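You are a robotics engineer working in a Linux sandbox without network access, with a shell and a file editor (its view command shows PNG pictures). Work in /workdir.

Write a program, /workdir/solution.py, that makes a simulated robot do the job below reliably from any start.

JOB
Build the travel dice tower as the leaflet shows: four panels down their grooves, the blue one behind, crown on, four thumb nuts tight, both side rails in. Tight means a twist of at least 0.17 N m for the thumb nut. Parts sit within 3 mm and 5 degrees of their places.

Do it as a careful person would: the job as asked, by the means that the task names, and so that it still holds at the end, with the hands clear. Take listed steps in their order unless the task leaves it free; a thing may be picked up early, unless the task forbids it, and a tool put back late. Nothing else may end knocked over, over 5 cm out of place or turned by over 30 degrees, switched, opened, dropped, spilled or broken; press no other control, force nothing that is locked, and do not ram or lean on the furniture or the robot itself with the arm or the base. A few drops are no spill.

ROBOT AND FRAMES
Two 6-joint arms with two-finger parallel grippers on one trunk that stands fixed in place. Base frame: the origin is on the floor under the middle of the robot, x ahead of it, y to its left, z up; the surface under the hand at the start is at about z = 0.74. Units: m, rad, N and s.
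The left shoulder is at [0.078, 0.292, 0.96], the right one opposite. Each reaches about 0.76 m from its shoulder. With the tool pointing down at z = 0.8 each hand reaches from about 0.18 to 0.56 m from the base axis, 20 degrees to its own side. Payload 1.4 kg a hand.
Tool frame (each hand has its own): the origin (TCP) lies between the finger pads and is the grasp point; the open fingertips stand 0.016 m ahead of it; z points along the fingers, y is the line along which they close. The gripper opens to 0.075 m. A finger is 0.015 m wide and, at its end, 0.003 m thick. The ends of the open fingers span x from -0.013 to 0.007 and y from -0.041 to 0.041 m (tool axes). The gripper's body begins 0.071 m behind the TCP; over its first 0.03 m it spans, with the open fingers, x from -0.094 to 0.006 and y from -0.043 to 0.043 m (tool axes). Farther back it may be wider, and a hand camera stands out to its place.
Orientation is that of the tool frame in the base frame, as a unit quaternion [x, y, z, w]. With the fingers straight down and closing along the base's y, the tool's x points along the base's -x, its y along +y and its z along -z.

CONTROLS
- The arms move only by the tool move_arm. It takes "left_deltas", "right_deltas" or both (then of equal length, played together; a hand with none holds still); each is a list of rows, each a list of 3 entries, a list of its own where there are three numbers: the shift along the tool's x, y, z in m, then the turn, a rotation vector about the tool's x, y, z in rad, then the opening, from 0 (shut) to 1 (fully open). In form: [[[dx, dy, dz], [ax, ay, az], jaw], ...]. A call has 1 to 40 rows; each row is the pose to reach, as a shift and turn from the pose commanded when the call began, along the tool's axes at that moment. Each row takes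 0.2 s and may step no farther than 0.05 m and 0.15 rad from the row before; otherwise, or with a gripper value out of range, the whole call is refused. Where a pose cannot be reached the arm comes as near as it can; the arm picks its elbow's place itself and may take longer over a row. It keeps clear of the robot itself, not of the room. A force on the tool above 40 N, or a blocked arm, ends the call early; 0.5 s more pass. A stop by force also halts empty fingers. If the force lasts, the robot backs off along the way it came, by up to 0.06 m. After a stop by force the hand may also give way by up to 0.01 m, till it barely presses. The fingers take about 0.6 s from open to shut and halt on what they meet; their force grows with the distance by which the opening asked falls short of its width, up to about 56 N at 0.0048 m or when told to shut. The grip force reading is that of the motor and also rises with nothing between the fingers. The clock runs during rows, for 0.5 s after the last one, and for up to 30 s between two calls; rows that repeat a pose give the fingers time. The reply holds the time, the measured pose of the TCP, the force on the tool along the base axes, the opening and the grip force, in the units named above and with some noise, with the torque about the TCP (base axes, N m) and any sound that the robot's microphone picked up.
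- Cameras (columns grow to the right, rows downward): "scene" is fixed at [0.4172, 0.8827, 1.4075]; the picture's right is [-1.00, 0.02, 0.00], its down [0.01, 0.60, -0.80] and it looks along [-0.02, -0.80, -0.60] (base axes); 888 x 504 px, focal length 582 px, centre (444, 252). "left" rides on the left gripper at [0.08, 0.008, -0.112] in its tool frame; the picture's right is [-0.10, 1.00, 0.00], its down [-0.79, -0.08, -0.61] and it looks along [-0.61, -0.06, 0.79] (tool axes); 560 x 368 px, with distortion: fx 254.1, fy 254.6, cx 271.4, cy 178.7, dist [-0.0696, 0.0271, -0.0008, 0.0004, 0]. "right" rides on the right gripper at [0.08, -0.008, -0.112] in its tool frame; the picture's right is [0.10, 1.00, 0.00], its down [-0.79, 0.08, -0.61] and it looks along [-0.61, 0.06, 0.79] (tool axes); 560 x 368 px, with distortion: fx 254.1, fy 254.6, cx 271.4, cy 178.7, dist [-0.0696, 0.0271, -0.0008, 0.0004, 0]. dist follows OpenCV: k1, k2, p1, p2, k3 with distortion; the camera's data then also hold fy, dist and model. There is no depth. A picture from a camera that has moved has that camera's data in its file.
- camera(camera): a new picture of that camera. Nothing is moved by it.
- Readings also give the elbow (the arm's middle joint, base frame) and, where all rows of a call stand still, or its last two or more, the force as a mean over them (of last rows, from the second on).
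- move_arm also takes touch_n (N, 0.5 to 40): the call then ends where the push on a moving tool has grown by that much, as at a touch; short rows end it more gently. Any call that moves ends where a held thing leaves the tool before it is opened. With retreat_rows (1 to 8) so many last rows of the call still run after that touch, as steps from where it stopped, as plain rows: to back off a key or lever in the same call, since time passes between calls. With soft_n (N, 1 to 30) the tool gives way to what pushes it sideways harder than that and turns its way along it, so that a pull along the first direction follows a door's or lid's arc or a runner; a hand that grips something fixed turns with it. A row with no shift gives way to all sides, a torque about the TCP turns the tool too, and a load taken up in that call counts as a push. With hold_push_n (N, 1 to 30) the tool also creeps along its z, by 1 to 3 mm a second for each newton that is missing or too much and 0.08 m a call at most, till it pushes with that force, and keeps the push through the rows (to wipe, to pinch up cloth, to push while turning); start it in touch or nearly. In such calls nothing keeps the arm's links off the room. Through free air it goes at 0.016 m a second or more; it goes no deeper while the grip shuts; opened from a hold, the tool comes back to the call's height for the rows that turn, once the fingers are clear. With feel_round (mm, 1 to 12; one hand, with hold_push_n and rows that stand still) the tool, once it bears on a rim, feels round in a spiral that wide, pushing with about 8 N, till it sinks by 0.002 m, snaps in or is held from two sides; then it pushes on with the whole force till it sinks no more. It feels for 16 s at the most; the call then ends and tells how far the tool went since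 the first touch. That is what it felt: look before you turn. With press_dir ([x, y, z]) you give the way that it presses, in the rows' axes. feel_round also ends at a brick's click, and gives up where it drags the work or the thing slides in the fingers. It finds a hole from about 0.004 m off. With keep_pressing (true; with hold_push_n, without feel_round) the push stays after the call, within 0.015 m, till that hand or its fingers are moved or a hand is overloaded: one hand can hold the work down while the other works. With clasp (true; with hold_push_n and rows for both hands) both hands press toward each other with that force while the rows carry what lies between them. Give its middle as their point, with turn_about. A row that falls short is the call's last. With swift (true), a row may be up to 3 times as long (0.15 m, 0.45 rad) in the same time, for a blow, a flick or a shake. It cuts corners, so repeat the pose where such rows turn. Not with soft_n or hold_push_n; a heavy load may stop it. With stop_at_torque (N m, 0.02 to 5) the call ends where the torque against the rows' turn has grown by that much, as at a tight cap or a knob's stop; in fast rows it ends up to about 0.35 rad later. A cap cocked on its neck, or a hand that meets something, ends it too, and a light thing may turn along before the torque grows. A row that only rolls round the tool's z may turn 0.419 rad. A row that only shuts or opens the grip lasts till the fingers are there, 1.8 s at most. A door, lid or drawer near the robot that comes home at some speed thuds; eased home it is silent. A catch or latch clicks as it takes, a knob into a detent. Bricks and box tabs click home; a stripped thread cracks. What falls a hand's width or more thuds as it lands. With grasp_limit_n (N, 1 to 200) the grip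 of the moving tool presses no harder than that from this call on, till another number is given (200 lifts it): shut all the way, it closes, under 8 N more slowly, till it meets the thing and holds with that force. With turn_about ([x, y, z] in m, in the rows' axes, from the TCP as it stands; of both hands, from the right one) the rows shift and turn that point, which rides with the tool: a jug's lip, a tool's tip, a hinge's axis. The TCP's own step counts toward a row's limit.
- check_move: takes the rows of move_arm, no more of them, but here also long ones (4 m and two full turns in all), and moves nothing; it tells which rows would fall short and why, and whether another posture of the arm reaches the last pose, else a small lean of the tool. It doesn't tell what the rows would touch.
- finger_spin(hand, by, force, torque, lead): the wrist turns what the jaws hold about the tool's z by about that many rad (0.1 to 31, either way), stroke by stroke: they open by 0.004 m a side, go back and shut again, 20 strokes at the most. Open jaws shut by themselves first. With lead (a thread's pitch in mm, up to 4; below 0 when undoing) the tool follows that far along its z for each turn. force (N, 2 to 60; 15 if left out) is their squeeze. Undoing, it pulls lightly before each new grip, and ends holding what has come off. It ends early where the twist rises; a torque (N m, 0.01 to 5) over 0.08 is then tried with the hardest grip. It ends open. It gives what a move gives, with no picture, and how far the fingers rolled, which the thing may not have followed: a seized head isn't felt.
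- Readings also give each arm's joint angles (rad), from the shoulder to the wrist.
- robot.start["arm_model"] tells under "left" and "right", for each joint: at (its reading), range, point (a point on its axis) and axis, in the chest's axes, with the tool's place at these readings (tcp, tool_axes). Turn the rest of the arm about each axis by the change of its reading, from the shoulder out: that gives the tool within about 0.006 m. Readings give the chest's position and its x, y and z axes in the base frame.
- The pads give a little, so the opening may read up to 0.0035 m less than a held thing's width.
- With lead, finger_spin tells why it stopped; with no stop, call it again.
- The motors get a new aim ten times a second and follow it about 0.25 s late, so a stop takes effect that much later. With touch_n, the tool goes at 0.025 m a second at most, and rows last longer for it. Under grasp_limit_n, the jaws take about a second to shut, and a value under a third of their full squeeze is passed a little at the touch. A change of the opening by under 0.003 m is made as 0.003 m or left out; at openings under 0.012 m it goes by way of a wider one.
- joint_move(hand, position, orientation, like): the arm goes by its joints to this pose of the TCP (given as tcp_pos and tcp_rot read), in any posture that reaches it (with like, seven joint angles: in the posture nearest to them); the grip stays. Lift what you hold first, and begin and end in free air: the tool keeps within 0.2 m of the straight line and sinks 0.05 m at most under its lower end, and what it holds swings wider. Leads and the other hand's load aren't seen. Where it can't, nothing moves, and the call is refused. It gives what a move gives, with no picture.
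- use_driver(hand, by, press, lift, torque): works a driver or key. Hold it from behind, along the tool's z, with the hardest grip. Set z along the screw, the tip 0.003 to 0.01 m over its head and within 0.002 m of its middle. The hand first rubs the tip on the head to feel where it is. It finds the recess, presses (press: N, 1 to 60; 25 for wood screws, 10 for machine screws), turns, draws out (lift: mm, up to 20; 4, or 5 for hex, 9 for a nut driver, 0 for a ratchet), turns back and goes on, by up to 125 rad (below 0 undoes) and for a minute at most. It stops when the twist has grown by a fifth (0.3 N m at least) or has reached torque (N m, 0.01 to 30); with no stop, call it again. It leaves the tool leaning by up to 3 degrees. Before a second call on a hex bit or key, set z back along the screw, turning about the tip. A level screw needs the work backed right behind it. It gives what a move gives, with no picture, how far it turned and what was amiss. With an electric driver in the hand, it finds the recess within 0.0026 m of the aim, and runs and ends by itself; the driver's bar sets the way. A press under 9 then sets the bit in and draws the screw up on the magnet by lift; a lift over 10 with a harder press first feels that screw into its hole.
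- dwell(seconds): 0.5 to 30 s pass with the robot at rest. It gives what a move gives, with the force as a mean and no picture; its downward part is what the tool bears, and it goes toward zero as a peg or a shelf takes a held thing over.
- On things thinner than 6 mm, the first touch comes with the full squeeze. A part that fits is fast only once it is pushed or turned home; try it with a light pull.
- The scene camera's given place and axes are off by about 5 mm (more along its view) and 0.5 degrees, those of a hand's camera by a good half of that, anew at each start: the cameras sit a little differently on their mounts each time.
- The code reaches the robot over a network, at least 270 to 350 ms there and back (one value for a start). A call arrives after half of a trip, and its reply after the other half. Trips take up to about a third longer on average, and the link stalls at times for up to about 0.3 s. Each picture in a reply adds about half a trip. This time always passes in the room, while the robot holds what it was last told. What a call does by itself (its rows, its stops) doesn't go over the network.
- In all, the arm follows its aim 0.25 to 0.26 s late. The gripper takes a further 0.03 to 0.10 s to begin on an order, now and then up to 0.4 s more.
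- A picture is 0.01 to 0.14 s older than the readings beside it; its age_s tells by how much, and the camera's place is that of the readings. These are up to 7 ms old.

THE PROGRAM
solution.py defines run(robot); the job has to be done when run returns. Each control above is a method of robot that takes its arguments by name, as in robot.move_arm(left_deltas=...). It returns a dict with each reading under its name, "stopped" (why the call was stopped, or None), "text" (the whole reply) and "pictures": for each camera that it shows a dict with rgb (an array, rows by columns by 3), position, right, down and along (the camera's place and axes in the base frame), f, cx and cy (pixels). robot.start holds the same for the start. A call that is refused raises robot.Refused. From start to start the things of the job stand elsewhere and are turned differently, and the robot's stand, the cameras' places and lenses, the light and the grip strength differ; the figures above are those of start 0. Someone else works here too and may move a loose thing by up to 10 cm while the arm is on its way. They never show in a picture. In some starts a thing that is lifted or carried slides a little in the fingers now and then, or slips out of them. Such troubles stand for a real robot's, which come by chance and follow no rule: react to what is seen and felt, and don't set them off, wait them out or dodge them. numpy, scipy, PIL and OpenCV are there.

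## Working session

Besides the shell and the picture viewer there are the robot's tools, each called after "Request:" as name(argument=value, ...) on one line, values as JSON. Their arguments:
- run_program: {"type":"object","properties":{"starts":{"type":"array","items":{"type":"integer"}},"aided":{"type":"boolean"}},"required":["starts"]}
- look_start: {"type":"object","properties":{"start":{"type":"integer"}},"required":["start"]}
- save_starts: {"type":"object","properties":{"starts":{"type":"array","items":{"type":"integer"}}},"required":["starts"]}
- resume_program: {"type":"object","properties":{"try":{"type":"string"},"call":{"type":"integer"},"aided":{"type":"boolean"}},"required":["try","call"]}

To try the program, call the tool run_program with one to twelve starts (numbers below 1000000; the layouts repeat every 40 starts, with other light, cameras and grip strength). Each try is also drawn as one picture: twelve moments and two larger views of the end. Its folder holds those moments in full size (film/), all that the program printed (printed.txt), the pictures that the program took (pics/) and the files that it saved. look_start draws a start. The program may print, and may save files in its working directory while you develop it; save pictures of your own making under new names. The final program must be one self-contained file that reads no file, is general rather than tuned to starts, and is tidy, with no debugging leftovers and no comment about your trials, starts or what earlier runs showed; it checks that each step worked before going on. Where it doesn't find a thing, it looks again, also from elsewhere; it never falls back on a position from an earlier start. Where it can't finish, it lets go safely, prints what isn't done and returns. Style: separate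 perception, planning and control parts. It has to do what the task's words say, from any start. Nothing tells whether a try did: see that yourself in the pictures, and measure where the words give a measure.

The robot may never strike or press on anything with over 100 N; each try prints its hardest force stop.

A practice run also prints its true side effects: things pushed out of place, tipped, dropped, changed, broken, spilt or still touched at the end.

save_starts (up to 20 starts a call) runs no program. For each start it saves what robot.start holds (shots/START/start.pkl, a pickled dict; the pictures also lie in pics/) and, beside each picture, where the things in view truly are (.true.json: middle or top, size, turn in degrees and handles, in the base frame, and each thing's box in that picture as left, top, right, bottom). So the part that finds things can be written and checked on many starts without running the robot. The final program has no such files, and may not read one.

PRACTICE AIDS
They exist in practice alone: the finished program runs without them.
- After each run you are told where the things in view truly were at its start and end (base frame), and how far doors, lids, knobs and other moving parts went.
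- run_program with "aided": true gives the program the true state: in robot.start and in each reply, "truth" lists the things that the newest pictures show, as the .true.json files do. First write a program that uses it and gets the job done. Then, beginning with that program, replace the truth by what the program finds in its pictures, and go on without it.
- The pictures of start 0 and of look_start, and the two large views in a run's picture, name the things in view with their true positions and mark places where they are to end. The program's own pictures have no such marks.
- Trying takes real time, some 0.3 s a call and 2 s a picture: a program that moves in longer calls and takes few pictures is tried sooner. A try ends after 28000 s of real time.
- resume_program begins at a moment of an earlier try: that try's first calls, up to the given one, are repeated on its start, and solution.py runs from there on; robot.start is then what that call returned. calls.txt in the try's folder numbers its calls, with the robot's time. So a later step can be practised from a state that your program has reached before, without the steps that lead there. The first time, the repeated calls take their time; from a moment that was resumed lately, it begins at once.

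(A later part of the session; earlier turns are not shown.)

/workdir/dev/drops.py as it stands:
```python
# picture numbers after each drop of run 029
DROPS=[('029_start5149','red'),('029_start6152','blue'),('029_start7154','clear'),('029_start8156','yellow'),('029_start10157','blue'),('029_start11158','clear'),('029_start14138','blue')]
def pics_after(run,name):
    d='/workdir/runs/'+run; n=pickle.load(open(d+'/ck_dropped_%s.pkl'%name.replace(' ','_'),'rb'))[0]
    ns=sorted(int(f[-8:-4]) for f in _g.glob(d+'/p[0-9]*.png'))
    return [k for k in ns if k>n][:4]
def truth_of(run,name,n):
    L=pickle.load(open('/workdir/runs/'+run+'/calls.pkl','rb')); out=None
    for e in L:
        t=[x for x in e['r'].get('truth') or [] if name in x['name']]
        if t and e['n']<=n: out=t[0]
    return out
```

```bash
cd /workdir && sed -n 1,228p src/60_planning.py && cat src/70_control.py
```

```text
# ======================================================================
# Planning
# ======================================================================

ROBOT_BODY = [box((-300, 175), (-420, 420), (815, 872)), box((-300, 80), (-130, 130), (0, 1700)),
              box((0, 120), (240, 360), (870, 1010)), box((0, 120), (-240, -360), (870, 1010))]
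SPARE_REACH, ARM_TO_ARM = 10 * MM, 35 * MM


def surroundings(world):
    """The table, the robot's body, and the room behind and beside the kit that the hands stay out of."""
    boxes = ROBOT_BODY + [box((-1000, 2000), (-2000, 2000), (0, TABLE / MM)), box((-1000, 2000), (-650, -2000), (0, 2000))]
    if 'tray' in world.known():
        tray = pose(None, world.pose('tray')[:3, 3])
        behind = max([0.15] + [world.pose(name)[0, 3] - tray[0, 3] + 0.04 for name in world.known()
                               if name in NUTS and world.things[name].parent is None])
        boxes += [box((0, 300), (-250, 300), (0, 330), tray @ shift(behind) @ turn('y', 0.35)),
                  box((-1000, 1000), (-380, -2000), (0, 1000), tray)]
    if 'stand' in world.known():
        boxes.append(box((110, 400), (130, 450), (0, 150), pose(None, world.pose('stand')[:3, 3])))
    if not world.charted:
        boxes.append(box((200, 700), (-600, 600), (0, 925)))
    return Solid(boxes)


def load_balls(shape, T, spacing=9 * MM):
    """Small balls along the edges of a shape that has the pose T."""
    _, keep = np.unique(np.rint(shape.points / spacing), axis=0, return_index=True)
    return np.column_stack([apply(T, shape.points[keep]), np.full(len(keep), 1 * MM)])


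class Room:
    """What one hand and its load have to keep clear of.

    `partner` holds joint readings that the other arm will pass; False leaves that arm out.
    """

    FAR = 0.06

    def __init__(self, world, hand, but=(), opening=None, partner=()):
        self.world, self.hand, self.fixed = world, hand, surroundings(world)
        self.things = [(inv(world.pose(name)), world.things[name].shape) for name in world.known()
                       if world.root(name) != hand and name not in but]
        self.balls = hand_balls(world.opening[hand] if opening is None else opening)
        for name in world.known():
            if world.root(name) == hand and name not in but:
                self.balls = np.vstack([self.balls, load_balls(world.things[name].shape, world.relative(name, hand))])
        self.partner, other = None, OTHER[hand]
        if partner is not False:
            P, radii = arm_balls(world.chain(other, np.array([world.q[other], *partner])), hand_balls(world.opening[other]))
            self.partner = P.reshape(-1, 3), np.tile(radii, len(P))

    def ball_gaps(self, P, radii):
        gap = np.minimum(self.fixed.distance(P) - radii, self.FAR)
        radii = np.broadcast_to(radii, gap.shape)
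        for into, shape in self.things:
            local = apply(into, P)
            near = np.linalg.norm(np.maximum(np.abs(local - shape.middle) - shape.extent, 0), axis=-1) - radii < gap
            if near.any():
                gap[near] = np.minimum(gap[near], shape.distance(local[near]) - radii[near])
        return gap

    def gaps(self, q):
        """The least free space round the arm, for a stack of joint readings."""
        P, radii = arm_balls(self.world.chain(self.hand, q), self.balls)
        gap = self.ball_gaps(P, radii).min(1)
        if self.partner is not None:
            Q, others = self.partner
            square = (P * P).sum(2)[..., None] + (Q * Q).sum(1) - 2 * P @ Q.T
            gap = np.minimum(gap, (np.sqrt(np.maximum(square, 0)) - radii[:, None] - others).min((1, 2)) - ARM_TO_ARM)
        return gap


def joint_line(a, b, step=0.04):
    return np.linspace(a, b, int(np.abs((b - a) * [1.3, 1.3, 1, 0.8, 0.8, 0.5]).max() / step) + 2)


def find_path(room, start, goal, rng, margin=20 * MM):
    """Joint readings along a free way from start to goal, or None. It may be tight only near its ends."""
    ends = np.array([start, goal])
    end_gaps, end_slack = room.gaps(ends), min(slack_of(ends).min(), SPARE_REACH / 2)

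    def free(q):
        away = np.linalg.norm(q[:, None] - ends, axis=2)
        need = np.minimum(margin, (np.minimum(end_gaps, margin) - 1.5 * MM + 0.04 * away).min(1))
        return (room.gaps(q) >= need) & (slack_of(q) >= end_slack - 1e-4)

    raised = solve_joints(room.hand, shift(0, 0, span(0.03, 0.15, 5))[:, None] @ links(room.hand, ends)[6])[0].reshape(-1, 6)
    nodes, checked = np.vstack([ends, raised[free(raised)]]), {}
    for count in (0, 30, 100, 300, 600):
        if count:
            along = rng.choice([0, 1, 0.5], count) * 0.8 + 0.2 * rng.random(count)
            q = start + along[:, None] * (goal - start)
            q += rng.standard_normal((count, 6)) * rng.choice([0.12, 0.3, 0.6], (count, 1))
            q[:, 1] -= 0.3 * rng.random(count)
            nodes = np.vstack([nodes, q[free(q)]])
        cost = np.linalg.norm(nodes[:, None] - nodes, axis=2)
        cost = cost + 0.15 * cost ** 2 + 0.1
        for _ in range(40 + count // 2):
            way = shortest_way(cost, [edge for edge, ok in checked.items() if not ok])
            if way is None:
                break
            for edge in zip(way, way[1:]):
                if edge not in checked:
                    checked[edge] = checked[edge[::-1]] = free(joint_line(*nodes[list(edge)])).all()
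                if not checked[edge]:
                    break
            else:
                return nodes[way]
    return None


def shortest_way(cost, blocked):
    """The cheapest way from node 0 to node 1."""
    cost = cost.copy()
    for edge in blocked:
        cost[edge] = 0
    before = dijkstra(cost, indices=0, return_predecessors=True)[1]
    way = [1]
    while way[-1] > 0:
        way.append(int(before[way[-1]]))
    return way[::-1] if way[-1] == 0 else None


def view_candidates(world, hand, room, middle, distances, count=1500):
    """Free joint readings at which a hand's camera faces a point; the present ones among them."""
    rng, found = world.rng, [world.q[hand][None]]
    toward = middle - shoulder(hand)[:3, 3]
    for attempt in range(10):
        yaw = math.atan2(toward[1], toward[0]) + rng.uniform(-1.7, 1.7, count)
        T = hand_down(yaw, rng.uniform(-0.6, 1.3, count)) @ turn('x', rng.uniform(-0.7, 0.7, count))
        ray = np.column_stack([rng.uniform(-0.35, 0.35, count), rng.uniform(-0.45, -0.2, count), np.ones(count)])
        aimed = apply(world.camera_in_tool(hand), ray * rng.uniform(*distances, (count, 1)) * (1 + 0.012 * attempt ** 2))
        T[:, :3, 3] = middle - (T[:, :3, :3] @ aimed[..., None])[..., 0]
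        q, slack = world.joints_for(hand, T)
        q = np.vstack([found.pop(), q[slack > SPARE_REACH][:250]])
        found.append(q[room.gaps(q) > 22 * MM] if len(q) else q)
        if len(found[0]) >= 70:
            break
    return found[0][:110]


def choose_view(world, hand, groups, distances, unlike=(), partner=(), steep=1.0):
    """Joint readings from which a hand's camera sees each group of points well, the best first.

    `unlike` holds earlier places of a camera, which the new one should differ from.
    """
    view, middle = world.latest[hand], np.mean([P.mean(0) for P in groups], 0)
    q = view_candidates(world, hand, Room(world, hand, opening=OPENING, partner=partner), middle, distances)
    q, screens, scores = q[(q != world.q[hand]).any(1) | (not unlike)], world.screens(hand), []
    for camera, joints in zip(world.chain(hand, q)[6] @ world.camera_in_tool(hand), q):
        eye, motion = camera[:3, 3], np.linalg.norm(joints - world.q[hand])
        score = -0.08 * motion - 0.15 * (motion > 0)
        for P in groups:
            seen = view.shows(apply(inv(camera), P))
            seen[seen] = ~screens.hides(eye, P[seen])
            score += 1.5 * math.log(seen.mean() + 0.01) / len(groups)
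        distance = np.linalg.norm(eye - middle)
        way = (eye - middle) / distance
        score += steep * math.log(max(way[2], 0.05)) - 0.8 * math.log(max(distance, distances[0]))
        for earlier in unlike:
            score -= ramp(way @ (earlier - middle) / np.linalg.norm(earlier - middle), 0.75, 1.0)
        scores.append(score)
    return q[np.argsort(scores)[::-1][:4]]


def marks_of(world, name, near=None, reach=0.07, count=50):
    """Some points on a thing's edges, in the room; with `near`, those round that point."""
    P = apply(world.pose(name), world.things[name].shape.points)
    if near is not None:
        away = np.linalg.norm(P - near, axis=1)
        P = P[away <= max(reach, np.sort(away)[min(count, len(P) - 1)])]
    return P[world.rng.permutation(len(P))[:count]]


def disc(centre, radius, height):
    P = lattice(span(-1, 1, 7), span(-1, 1, 7), [0])
    return P[np.linalg.norm(P, axis=1) < 1.1] * radius + (centre[0], centre[1], height)


def places_to_search(world):
    """Points where the missing fittings may lie, and how likely each is. Each new try searches wider."""
    spots = [apply(world.pose('tray'), lattice(span(-120, 120, 7), span(-88, 88, 6), [0]) * MM)]
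    likely, radius = [np.ones(len(spots[0]))], 0.1 + 8 * world.whim
    for name in FITTINGS:
        last = world.things[name].last_seen
        if name not in world.known() and last is not None:
            spots.append(disc(last[:2, 3], radius, TABLE))
            likely.append(1.5 - np.linalg.norm(spots[-1][:, :2] - last[:2, 3], axis=1) / radius)
    spots, likely = np.vstack(spots), np.concatenate(likely)
    spots[:, 2] = world.ground(NUTS[0], spots) + 14 * MM
    return spots, likely * (spots[:, 0] > (world.table_edge or 0) - 0.03)


# ---------------------------------------------------------------------- grips

def kind_of(name):
    return 'panel' if name in PANELS else name.split()[0]


WIDTH = {'panel': 5 * MM, 'crown': 28 * MM, 'nut': 23 * MM, 'rail': 10 * MM, 'frame': 20 * MM}
RELEASE = 9 * MM
MARGIN = {'panel': 22 * MM, 'crown': 20 * MM, 'nut': 18 * MM, 'rail': 20 * MM, 'frame': 22 * MM}


def over_tips(pitch):
    """How far the TCP lies above the fingertips' lowest corner."""
    return (16 * np.cos(pitch) + np.maximum(10 * np.sin(pitch), -5 * np.sin(pitch))) * MM


def grips_for(name):
    """Tool poses in a part's own axes, and what each costs against the plainest one."""
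    kind, halves, quarters = kind_of(name), [0, math.pi], np.arange(4) * math.pi / 2
    if kind == 'panel':
        x, deeper, yaw, pitch = lattice(span(-28, 28, 9) * MM, [0] + [12 * MM, 24 * MM] * (name != 'red'), halves, np.arange(-0.9, 1.25, 0.1)).T
        G = shift(x, 0, PANEL_HEIGHT[name] * MM - 21 * MM - deeper + over_tips(pitch)) @ hand_down(yaw, pitch)
        x = np.abs(x) + 4 * deeper
    elif kind == 'crown':
        bar, x, yaw, pitch = lattice(quarters, [0.0], halves, np.arange(-0.3, 0.65, 0.1)).T
        G = turn('z', bar) @ shift(x, POST * MM, 2 * MM + over_tips(pitch)) @ hand_down(yaw, pitch)
    elif kind == 'rail':
        x, yaw, pitch = lattice(span(-30, 30, 7) * MM, halves, np.arange(-0.7, 0.85, 0.1)).T
        G = shift(x, 0, 11 * MM + over_tips(pitch)) @ hand_down(yaw, pitch)
    elif kind == 'nut':
        yaw, pitch = lattice(np.arange(12) * math.pi / 6, np.arange(-0.6, 0.9, 0.1)).T
        G, x = nut_grip(yaw, pitch), 0.1 * (pitch - 0.2)


# ======================================================================
# Control
# ======================================================================

class Trouble(Exception):
    """A step went wrong in a way that another try may mend."""


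HARDEST_GRIP = 200
HOME = {hand: shift(0.28, 0.4 * SIDE[hand], 1.0) @ hand_down(0, 0.1) for hand in SIDE}


class Arms:
    """Moves the arms to true poses. The joints are soft, so each aim is set off by what the arm lagged before."""

    def __init__(self, robot, world):
        self.robot, self.world, self.read = robot, world, {}
        self._note(robot.start)
        self.aim = dict(self.read)
        self.lag = {hand: np.eye(4) for hand in SIDE}
        self.jaw = {hand: OPENING for hand in SIDE}

    def _note(self, reply, moved=None, detour=0.0):
        self.reply = reply
        for hand in SIDE:
            self.read[hand] = pose(Rotation.from_quat(reply[hand + '_tcp_rot']).as_matrix(), reply[hand + '_tcp_pos'])
            self.world.note_joints(hand, solve_joints(hand, self.read[hand])[0], detour * (hand == moved))
            self.world.opening[hand] = reply[hand + '_grip_width']

    def picture(self, hand):
        return self.robot.camera(camera=hand)['pictures'][hand]

    def target(self, hand):
        """The true pose that the tool was last sent to."""
        return self.world.chain(hand, solve_joints(hand, self.aim[hand] @ inv(self.lag[hand]))[0])[6]

    def sync(self, hand):
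        """Takes the place where the tool has come to rest as the one that it was sent to."""
        self.lag[hand] = inv(self.read[hand]) @ self.aim[hand]

    def _send(self, hand, aims, jaws, detour=0.0, **options):
        for first in range(0, len(aims), 40):
            part = list(zip(aims, jaws))[first:first + 40]
            steps = [untwist(inv(self.aim[hand]) @ aim) for aim, _ in part]
            rows = [[d[:3].tolist(), d[3:].tolist(), float(np.clip(jaw / OPENING, 0, 1))] for d, (_, jaw) in zip(steps, part)]
            try:
                reply = self.robot.move_arm(**{hand + '_deltas': rows}, **options)
            except self.robot.Refused as refusal:
                raise Trouble(f'the {hand} arm refused a move: {refusal}')
            self._note(reply, hand, detour)
            self.aim[hand], self.jaw[hand] = part[-1]
            if reply['stopped'] or 'out of reach' in reply['text']:
                self.aim[hand], self.lag[hand] = self.read[hand], np.eye(4)
                if 'torque' in (reply['stopped'] or '') and 'stop_at_torque' in options:
                    self.jaw[hand] = part[0][1]
                    return
                raise Trouble(f'the {hand} arm stopped: {reply["stopped"] or "out of reach"}')

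    def _play(self, hand, q, jaws=None, **options):
        jaws = np.broadcast_to(self.jaw[hand] if jaws is None else jaws, len(q))
        aims, widths, stride = [self.aim[hand]], [], 3 if options.get('swift') else 1
        for aim, jaw in zip(within_reach(hand, links(hand, q)[6] @ self.lag[hand]), jaws):
            rows = through([aims[-1], aim], 0.048 * stride, 0.145 * stride)
            aims, widths = aims + rows, widths + [jaw] * len(rows)
        self._send(hand, aims[1:], widths, np.linalg.norm(q - self.world.q[hand], axis=1).max(), **options)

    def follow(self, hand, poses, jaws=None, **options):
        """Takes the tool through true poses, one in each fifth of a second."""
        q, slack = self.world.joints_for(hand, within_reach(hand, np.array(poses), self.world.joints_for))
        if slack.min() < -3 * MM:
            raise Trouble(f'the {hand} arm does not reach that far')
        self._play(hand, q, jaws, **options)

    def slide(self, hand, *poses, step=12 * MM, jaw=None):
        """Takes the tool along straight ways."""
        self.follow(hand, through([self.target(hand), *poses], step, min(0.12, 10 * step)), jaw)

    def settle(self, hand, T, lever=0.0, within=0.8 * MM, rise=7 * MM):
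        """Comes down on a pose, again and again until the readings agree with it."""
        for attempt in range(4):
            self.sync(hand)
            self.follow(hand, through([self.target(hand), shift(0, 0, rise) @ T], 10 * MM, 0.1)
                        + [shift(0, 0, rise * k) @ T for k in (1, 0.7, 0.4, 0.15, 0, 0)])
            distance, angle = apart(self.world.pose(hand), T)
            if distance + 0.5 * lever * angle < within * (1 + 0.3 * attempt):
                break
        if distance > 6 * MM:
            raise Trouble(f'the {hand} hand does not get to its place')
        self.sync(hand)

    def travel(self, hand, q, but=(), jaw=None):
        """Goes to these joint readings by a free way; False if there is none."""
        room = Room(self.world, hand, but, max(self.world.opening[hand], jaw or 0))
        nodes = None if room.gaps(q[None])[0] < 0 else find_path(room, self.world.q[hand], q, self.world.rng)
        if nodes is None:
            return False
        rows = []
        for a, b in zip(nodes, nodes[1:]):
            line = joint_line(a, b, 0.02)
            tools = links(hand, line)[6]
            pace = np.clip(room.gaps(line)[1:] / 0.04, 0.3, 1)[:, None] * (0.036, 0.13)
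            time = np.r_[0, np.cumsum((np.array([apart(A, B) for A, B in zip(tools, tools[1:])]) / pace).max(1))]
            ticks = np.linspace(0, time[-1], math.ceil(time[-1]) + 1)[1:]
            rows += list(np.column_stack([np.interp(ticks, time, joint) for joint in line.T])) + [b]
        self.lag[hand] = np.eye(4)
        self._play(hand, np.array(rows + [q]), jaw)
        distance, angle = apart(self.aim[hand], self.read[hand])
        if distance > 0.02 or angle > 0.1:
            self.aim[hand] = self.read[hand]
            raise Trouble(f'the {hand} arm fell short')
        self.aim[hand] = between(self.aim[hand], self.read[hand], 3)[0]
        self.sync(hand)
        return True

    def go(self, hand, q, but=(), jaw=None):
        """As travel; the other hand makes way if it must."""
        if not self.travel(hand, q, but, jaw):
            self.park(OTHER[hand])
            if not self.travel(hand, q, but, jaw):
                raise Trouble(f'the {hand} arm has no free way')

    def rise(self, hand):
        """Lifts a hand straight up toward the height of the kit's top, as far as it has reach and room."""
        T = self.target(hand)
        poses = shift(0, 0, np.arange(0, max(0.97 - T[2, 3], 0.005), 0.012)) @ T
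        q, slack = self.world.joints_for(hand, poses)
        gaps = Room(self.world, hand).gaps(q)
        count = np.argmin(np.r_[(slack > 0) & (gaps > min(gaps[0], 8 * MM) - 2 * MM), False])
        if count > 1:
            self.follow(hand, poses[1:count])

    def park(self, hand):
        q = solve_joints(hand, HOME[hand])[0]
        if np.abs(q - self.world.q[hand]).max() > 0.1 and not self.travel(hand, q):
            raise Trouble(f'the {hand} arm has no free way home')

    def grip(self, hand, width):
        self._send(hand, [self.aim[hand]] * 2, [width] * 2, grasp_limit_n=HARDEST_GRIP)
        return self.world.opening[hand]
```

```bash
cd /workdir && cp -r src bak/src_031b && cat dev/x_pdrop2.py && cat dev/t31.py | head -40 && cat dev/off.py && cat dev/harness.py && cat build.py
```

```text
# ---- dev: drop one panel and let the program recover
import re as _re
_S = int(_re.search(r'start(\d+)', _os.getcwd())[1])
_K = _S // 1000 % 100            # 1000*k + layout: which panel, and in which row
_PANEL = PANELS[_K % 4]; _ROW = (0, 3, 8, 14)[_K // 4 % 4]
_steps = Builder.steps
Builder.steps = lambda b: [s for s in _steps(b) if s[1] in (None, 'frame') + PANELS[:_K % 4 + 1]]
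_send = Arms._send; _lifted = {} if not RESUME or 'recover' not in RESUME[0] else {_PANEL: 9}
def _send2(a, hand, aims, jaws, detour=0.0, **o):
    name = _SPY.b.holding(hand)
    if name == _PANEL and len(aims) > 3 and _lifted.get(name, 0) < 9:
        _lifted[name] = _lifted.get(name, 0) + 1
        if _ROW == 0 or _lifted[name] == 2:
            _lifted[name] = 9; k = len(aims) - 2 if _ROW == 0 else min(_ROW, len(aims) - 3)
            w = WIDTH[kind_of(name)] + 0.004
            try: _send(a, hand, aims[:k + 1], list(jaws[:k - 1]) + [w] * 2, detour, **o)
            except Trouble: pass
            a.grip(hand, 0.02)
            raise Trouble('dropped on purpose')
    _send(a, hand, aims, jaws, detour, **o)
Arms._send = _send2
_cr = choose_rescue
def choose_rescue(w, name):
    r = _cr(w, name); sh = w.things[name].shape
    print('rescue', name, apply(w.pose(name), sh.middle), w.pose(name)[:3, 2], [(x['centre'], x.get('tilt')) for x in _SPY.truth or [] if name in x['name']],
          r[0], *([] if r[0] is None else [r[1][:3, 3], r[1][:3, 2], 'slant %.2f' % r[2][2, 1], None if r[3] is None else (r[3] @ inv(r[1]))[:3, 3]]), loud=True)
    return r
choose_rescue_ = choose_rescue
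exec(open('/workdir/dev/off.py').read()); exec(open('/workdir/dev/drops.py').read())
cases=[('030_start9042',148,'red',(0.57,0.26))]
for run,name in [DROPS[k] for k in (0,1,3,4,6)]:
    ns=pics_after(run,name); cases.append((run,ns[1],name,np.array(truth_of(run,name,ns[-1])['centre'])[:2]))
for run,n,name,c in cases[int(sys.argv[1])::2]:
    w,v=snap(run,n); w.forget(name)
    for b in BASES: w.recognise(v,b,NUDGED)
    r=w.spot_fallen(v,name,np.array(c)); print(run,name,r,c,r and apply(w.pose(name),w.things[name].shape.middle),flush=True)
# offline helpers: exec this file
import glob as _g, sys, pickle, time, os
for _f in sorted(_g.glob('/workdir/src/*.py')): exec(compile(open(_f).read(),_f,'exec'))
sys.path[:0]=['/workdir','/workdir/dev']
from mont import mont
np.set_printoptions(precision=3,suppress=True,linewidth=190)
def draw(view, items, sc=2, crop=None, gamma=0.7):
    im=(255*np.clip(view.rgb[:,:,::-1]*1.1,0,1)**gamma).astype(np.uint8)
    im[(cv2.dilate(view.free,np.ones((3,3),np.uint8))-view.free)>0]=(255,200,0)
    im=cv2.resize(im,None,fx=sc,fy=sc,interpolation=cv2.INTER_CUBIC)
    for uv,col in items:
        for u,v in (uv+0.5)*sc-0.5:
            if abs(u)<9999 and abs(v)<9999: cv2.circle(im,(int(round(u*16)),int(round(v*16))),11,col,-1,cv2.LINE_AA,4)
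    if crop: im=im[crop[1]*sc:crop[3]*sc,crop[0]*sc:crop[2]*sc]
    return np.ascontiguousarray(im[::-1,::-1])
def marks(w,view,name,C=None,shape=None):
    f=w.fitter(view,name,shape); P,D,uv,n,sh=f.outline(w.expect(view.hand,name)[0] if C is None else C)
    if not len(P): return []
    off,wt=view.nearest_edges(uv,n,2); g=(abs(off)<0.7)&(wt>0)
    return [(uv[g],(0,255,0)),(uv[~g],(0,0,255))]
def overlay(w,view,names=None,**kw): return draw(view,[m for n in (names or w.known()) for m in marks(w,view,n)],**kw)
def start_of(s): return pickle.load(open(f'/workdir/shots/{s}/start.pkl','rb'))
def snap(run,n):
    """World and view as they were at picture call n of a run dir (glob)."""
    d=_g.glob('/workdir/runs/'+run)[0]; S=pickle.load(open(d+'/p%04d.pkl'%n,'rb')); w=World(start_of(0))
    w.charted=True; w.x,w.P,w.q,w.opening,w.mount,w.table_edge=S['x'],S['P'],S['q'],S['opening'],S['mount'],S['edge']
    for k,(p,T) in S['things'].items(): w.things[k].parent,w.things[k].T=p,T
    pic=dict(S['e']['pic'],rgb=cv2.imread(d+'/p%04d.png'%n)[:,:,::-1])
    return w,w.view(S['e']['kw']['camera'],pic)
def at_call(run,pic,n):
    """World of picture call `pic` with the arms as read after call n."""
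    w,v=snap(run,pic); d=_g.glob('/workdir/runs/'+run)[0]
    e=[e for e in pickle.load(open(d+'/calls.pkl','rb')) if e['n']==n][0]['r']
    for h in SIDE: w.q[h]=np.delete(e[h+'_joint angles'],2); w.opening[h]=e[h+'_grip_width']
    return w
def nearest(w,hand,but=()):
    B=hand_balls(w.opening[hand]); P,r=arm_balls(w.chain(hand,w.q[hand]),B); lab=['arm%d'%i for i in range(9)]+[str((b*1e3).round().astype(int)) for b in B]
    for n in w.known():
        if w.root(n)!=hand and n not in but:
            g=w.things[n].shape.distance(apply(inv(w.pose(n)),P))-r
            if g.min()<0.02: print('  ',n,'%.1f'%(g.min()*1e3),lab[g.argmin()])
    g=surroundings(w).distance(P)-r; print('   fixed %.1f'%(g.min()*1e3),lab[g.argmin()])


# ---- dev harness
import pickle as _pk, time as _tm, os as _os, traceback as _tb, copy as _cp
np.set_printoptions(precision=4, suppress=True, linewidth=170)
class _Spy:
    def __init__(s, robot, n=0):
        s.seen = {}
        s._r, s.n, s.start, s.Refused, s.clock, s.log, s.b, s.truth = robot, n, robot.start, robot.Refused, 0, [], None, robot.start.get('truth')
    def __getattr__(s, k):
        f = getattr(s._r, k)
        def g(**kw):
            r = f(**kw); s.n += 1; s.clock = r.get('clock', s.clock); s.truth = r.get('truth') or s.truth
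            e = dict(n=s.n, f=k, kw=kw, r={a: b for a, b in r.items() if a not in ('pictures', 'text')}, aim=dict(s.b.arms.aim) if s.b else None)
            if k not in ('camera','move_arm') or r.get('stopped') or set(r) - _KEYS: print('#', s.n, k, [l for l in r.get('text','').split('\n') if not l.startswith(('left_','right_','chest','head','clock','left joints','right joints'))])
            if k == 'camera' and s.b:
                w = s.b.world
                e['pic'] = {a: b for a, b in r['pictures'][kw['camera']].items() if a != 'rgb'}
                cv2.imwrite('p%04d.png' % s.n, np.ascontiguousarray(r['pictures'][kw['camera']]['rgb'][:, :, ::-1]))
                _pk.dump(dict(e=e, x=w.x, P=w.P, q=w.q, opening=w.opening, mount=w.mount, edge=w.table_edge, things={n: (t.parent, t.T) for n, t in w.things.items()}), open('p%04d.pkl' % s.n, 'wb'))
            s.log.append(e)
            if r.get('truth'):
                for x in r['truth']:
                    if x['name'] in ('tower frame', 'panel stand', 'fittings tray', 'square crown') or x['name'].endswith('panel'):
                        o = s.seen.get(x['name']); c = np.r_[x['centre'], x['yaw'] / 1000, x.get('tilt', 0) / 1000]
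                        if o is not None and abs(c - o).max() > 0.0025 and (x['name'] in ('tower frame', 'panel stand', 'fittings tray')): print('  TRUE MOVE', x['name'], o, '->', c)
                        if o is None or abs(c - o).max() > 0.0025: s.seen[x['name']] = c
            return r
        return g
_SPY = None
_KEYS = {'stopped', 'clock', 'text', 'pictures', 'truth', 'taken', 'head pan, tilt', 'chest position', 'chest axes'} | {h + k for h in SIDE for k in ('_tcp_pos', '_tcp_rot', '_force', '_mean force', '_ft_torque', '_grip_width', '_grip_force', '_joint angles', '_elbow', " joints allow a turn about the tool's z of")}
_print = print
_LOG = open('log.txt', 'w')
def print(*a, loud=False):
    _print('[%d %.0fs]' % (_SPY.n, _SPY.clock), *a, flush=True, file=_LOG)
    if loud: _print(*a)
_rec = World.recognise
def _rec2(w, view, name, wider=()):
    T0 = w.pose(name); w._seen = []; t = _tm.process_time()
    r = _rec(w, view, name, wider)
    d = apart(T0, w.pose(name))
    if r is not None: print('  see', view.hand[0], name, r, ' '.join(w._seen), 'moved %.1f %.1f' % (d[0] * 1e3, math.degrees(d[1])), '%.1fs' % (_tm.process_time() - t))
    return r
World.recognise = _rec2
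_sig = World.sight
def _sig2(w, view, name, *a, **k):
    s = _sig(w, view, name, *a, **k)
    if hasattr(w, '_seen'): w._seen.append('-' if s is None else '(%.2f n%d c%.1f s%.0f)' % (s.merit(), s.size, s.colour, w.surprise(view.hand, name, s)))
    return s
World.sight = _sig2
_scan = World.scan
def _scan2(w, view, name, *a, **k):
    F = _scan(w, view, name, *a, **k); print('  scan', name, ' '.join('%.2f' % f.merit() for f in F)); return F
World.scan = _scan2
def _save(b, label):
    r, b.arms.robot = b.arms.robot, None; lt = b.world.latest
    b.world.latest = {h: _cp.copy(v) for h, v in lt.items()}
    for v in b.world.latest.values(): v.cache = {}
    _pk.dump((_SPY.n, {k: v for k, v in vars(b).items() if k not in ('world', 'arms')}, {k: v for k, v in vars(b.arms).items() if k != 'world'},
              {k: v for k, v in vars(b.world).items() if k not in ('things', 'fingers', 'latest')}, {h: vars(v) for h, v in b.world.latest.items()},
              {n: (t.parent, t.T, t.last_seen, t.taken_from) for n, t in b.world.things.items()}), open('ck_%s.pkl' % label.replace(' ', '_'), 'wb'))
    b.arms.robot, b.world.latest = r, lt
def _load(path):
    n, vb, va, vw, lt, th = _pk.load(open(path, 'rb'))
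    b = Builder.__new__(Builder); vars(b).update(vb)
    w = b.world = World(_pk.load(open('/workdir/shots/0/start.pkl', 'rb'))); vars(w).update(vw)
    for h, v in lt.items(): w.latest[h] = View.__new__(View); vars(w.latest[h]).update(v); vars(w.latest[h]).setdefault('glare', np.zeros((368, 560), np.float32))
    for k, v in th.items(): t = w.things[k]; t.parent, t.T, t.last_seen, t.taken_from = (v + (None, None))[:4]
    w.charted = vw.get('charted', True)
    b.arms = Arms.__new__(Arms); vars(b.arms).update(va); b.arms.world = w
    return n, b
def run(robot):
    global _SPY
    _SPY = _Spy(robot)
    if RESUME:
        _SPY.n, b = _load(RESUME[0]); b.arms.robot = _SPY
    else: b = Builder(_SPY)
    _SPY.b = b
    steps = b.steps() + [('clear the hands', None, b.clear_hands)]; names = [t[0] for t in steps]
    try:
        for title, subject, step in steps[names.index(RESUME[1]) if RESUME else 0:]:
            print('=====', title); _save(b, title)
            if title == STOP_AT: break
            if hasattr(b, 'insist'):
                if not b.insist(title, subject, step): print('NOT DONE', title, loud=True); b.insist(*steps[-1]); break
            else: step()
        else: print('ALL DONE', loud=True); _save(b, 'end')
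    except Exception as e: print(_tb.format_exc()); _print(title, repr(e))
    finally: _pk.dump(_SPY.log, open('calls.pkl', 'wb'))
#!/usr/bin/env python
# build.py final | build.py [stop=TITLE] [resume=RUNDIR:TITLE] [extra=file]
import sys,glob,pickle
a=dict(x.split('=',1) for x in sys.argv[1:] if '=' in x)
src=''.join(open(f).read() for f in sorted(glob.glob('/workdir/src/*.py')))
if 'final' not in sys.argv:
    res=None
    if 'resume' in a:
        d,t=a['resume'].split(':'); d=glob.glob('/workdir/runs/'+d)[0]; p=d+'/ck_%s.pkl'%t.replace(' ','_'); res=(p,t); print('resume',d,'call',pickle.load(open(p,'rb'))[0])
    src+='\nRESUME=%r\nSTOP_AT=%r\n'%(res,a.get('stop'))+open('/workdir/dev/harness.py').read()
    if 'extra' in a: src+=open(a['extra']).read()
compile(src,'solution.py','exec'); open('/workdir/solution.py','w').write(src)
```

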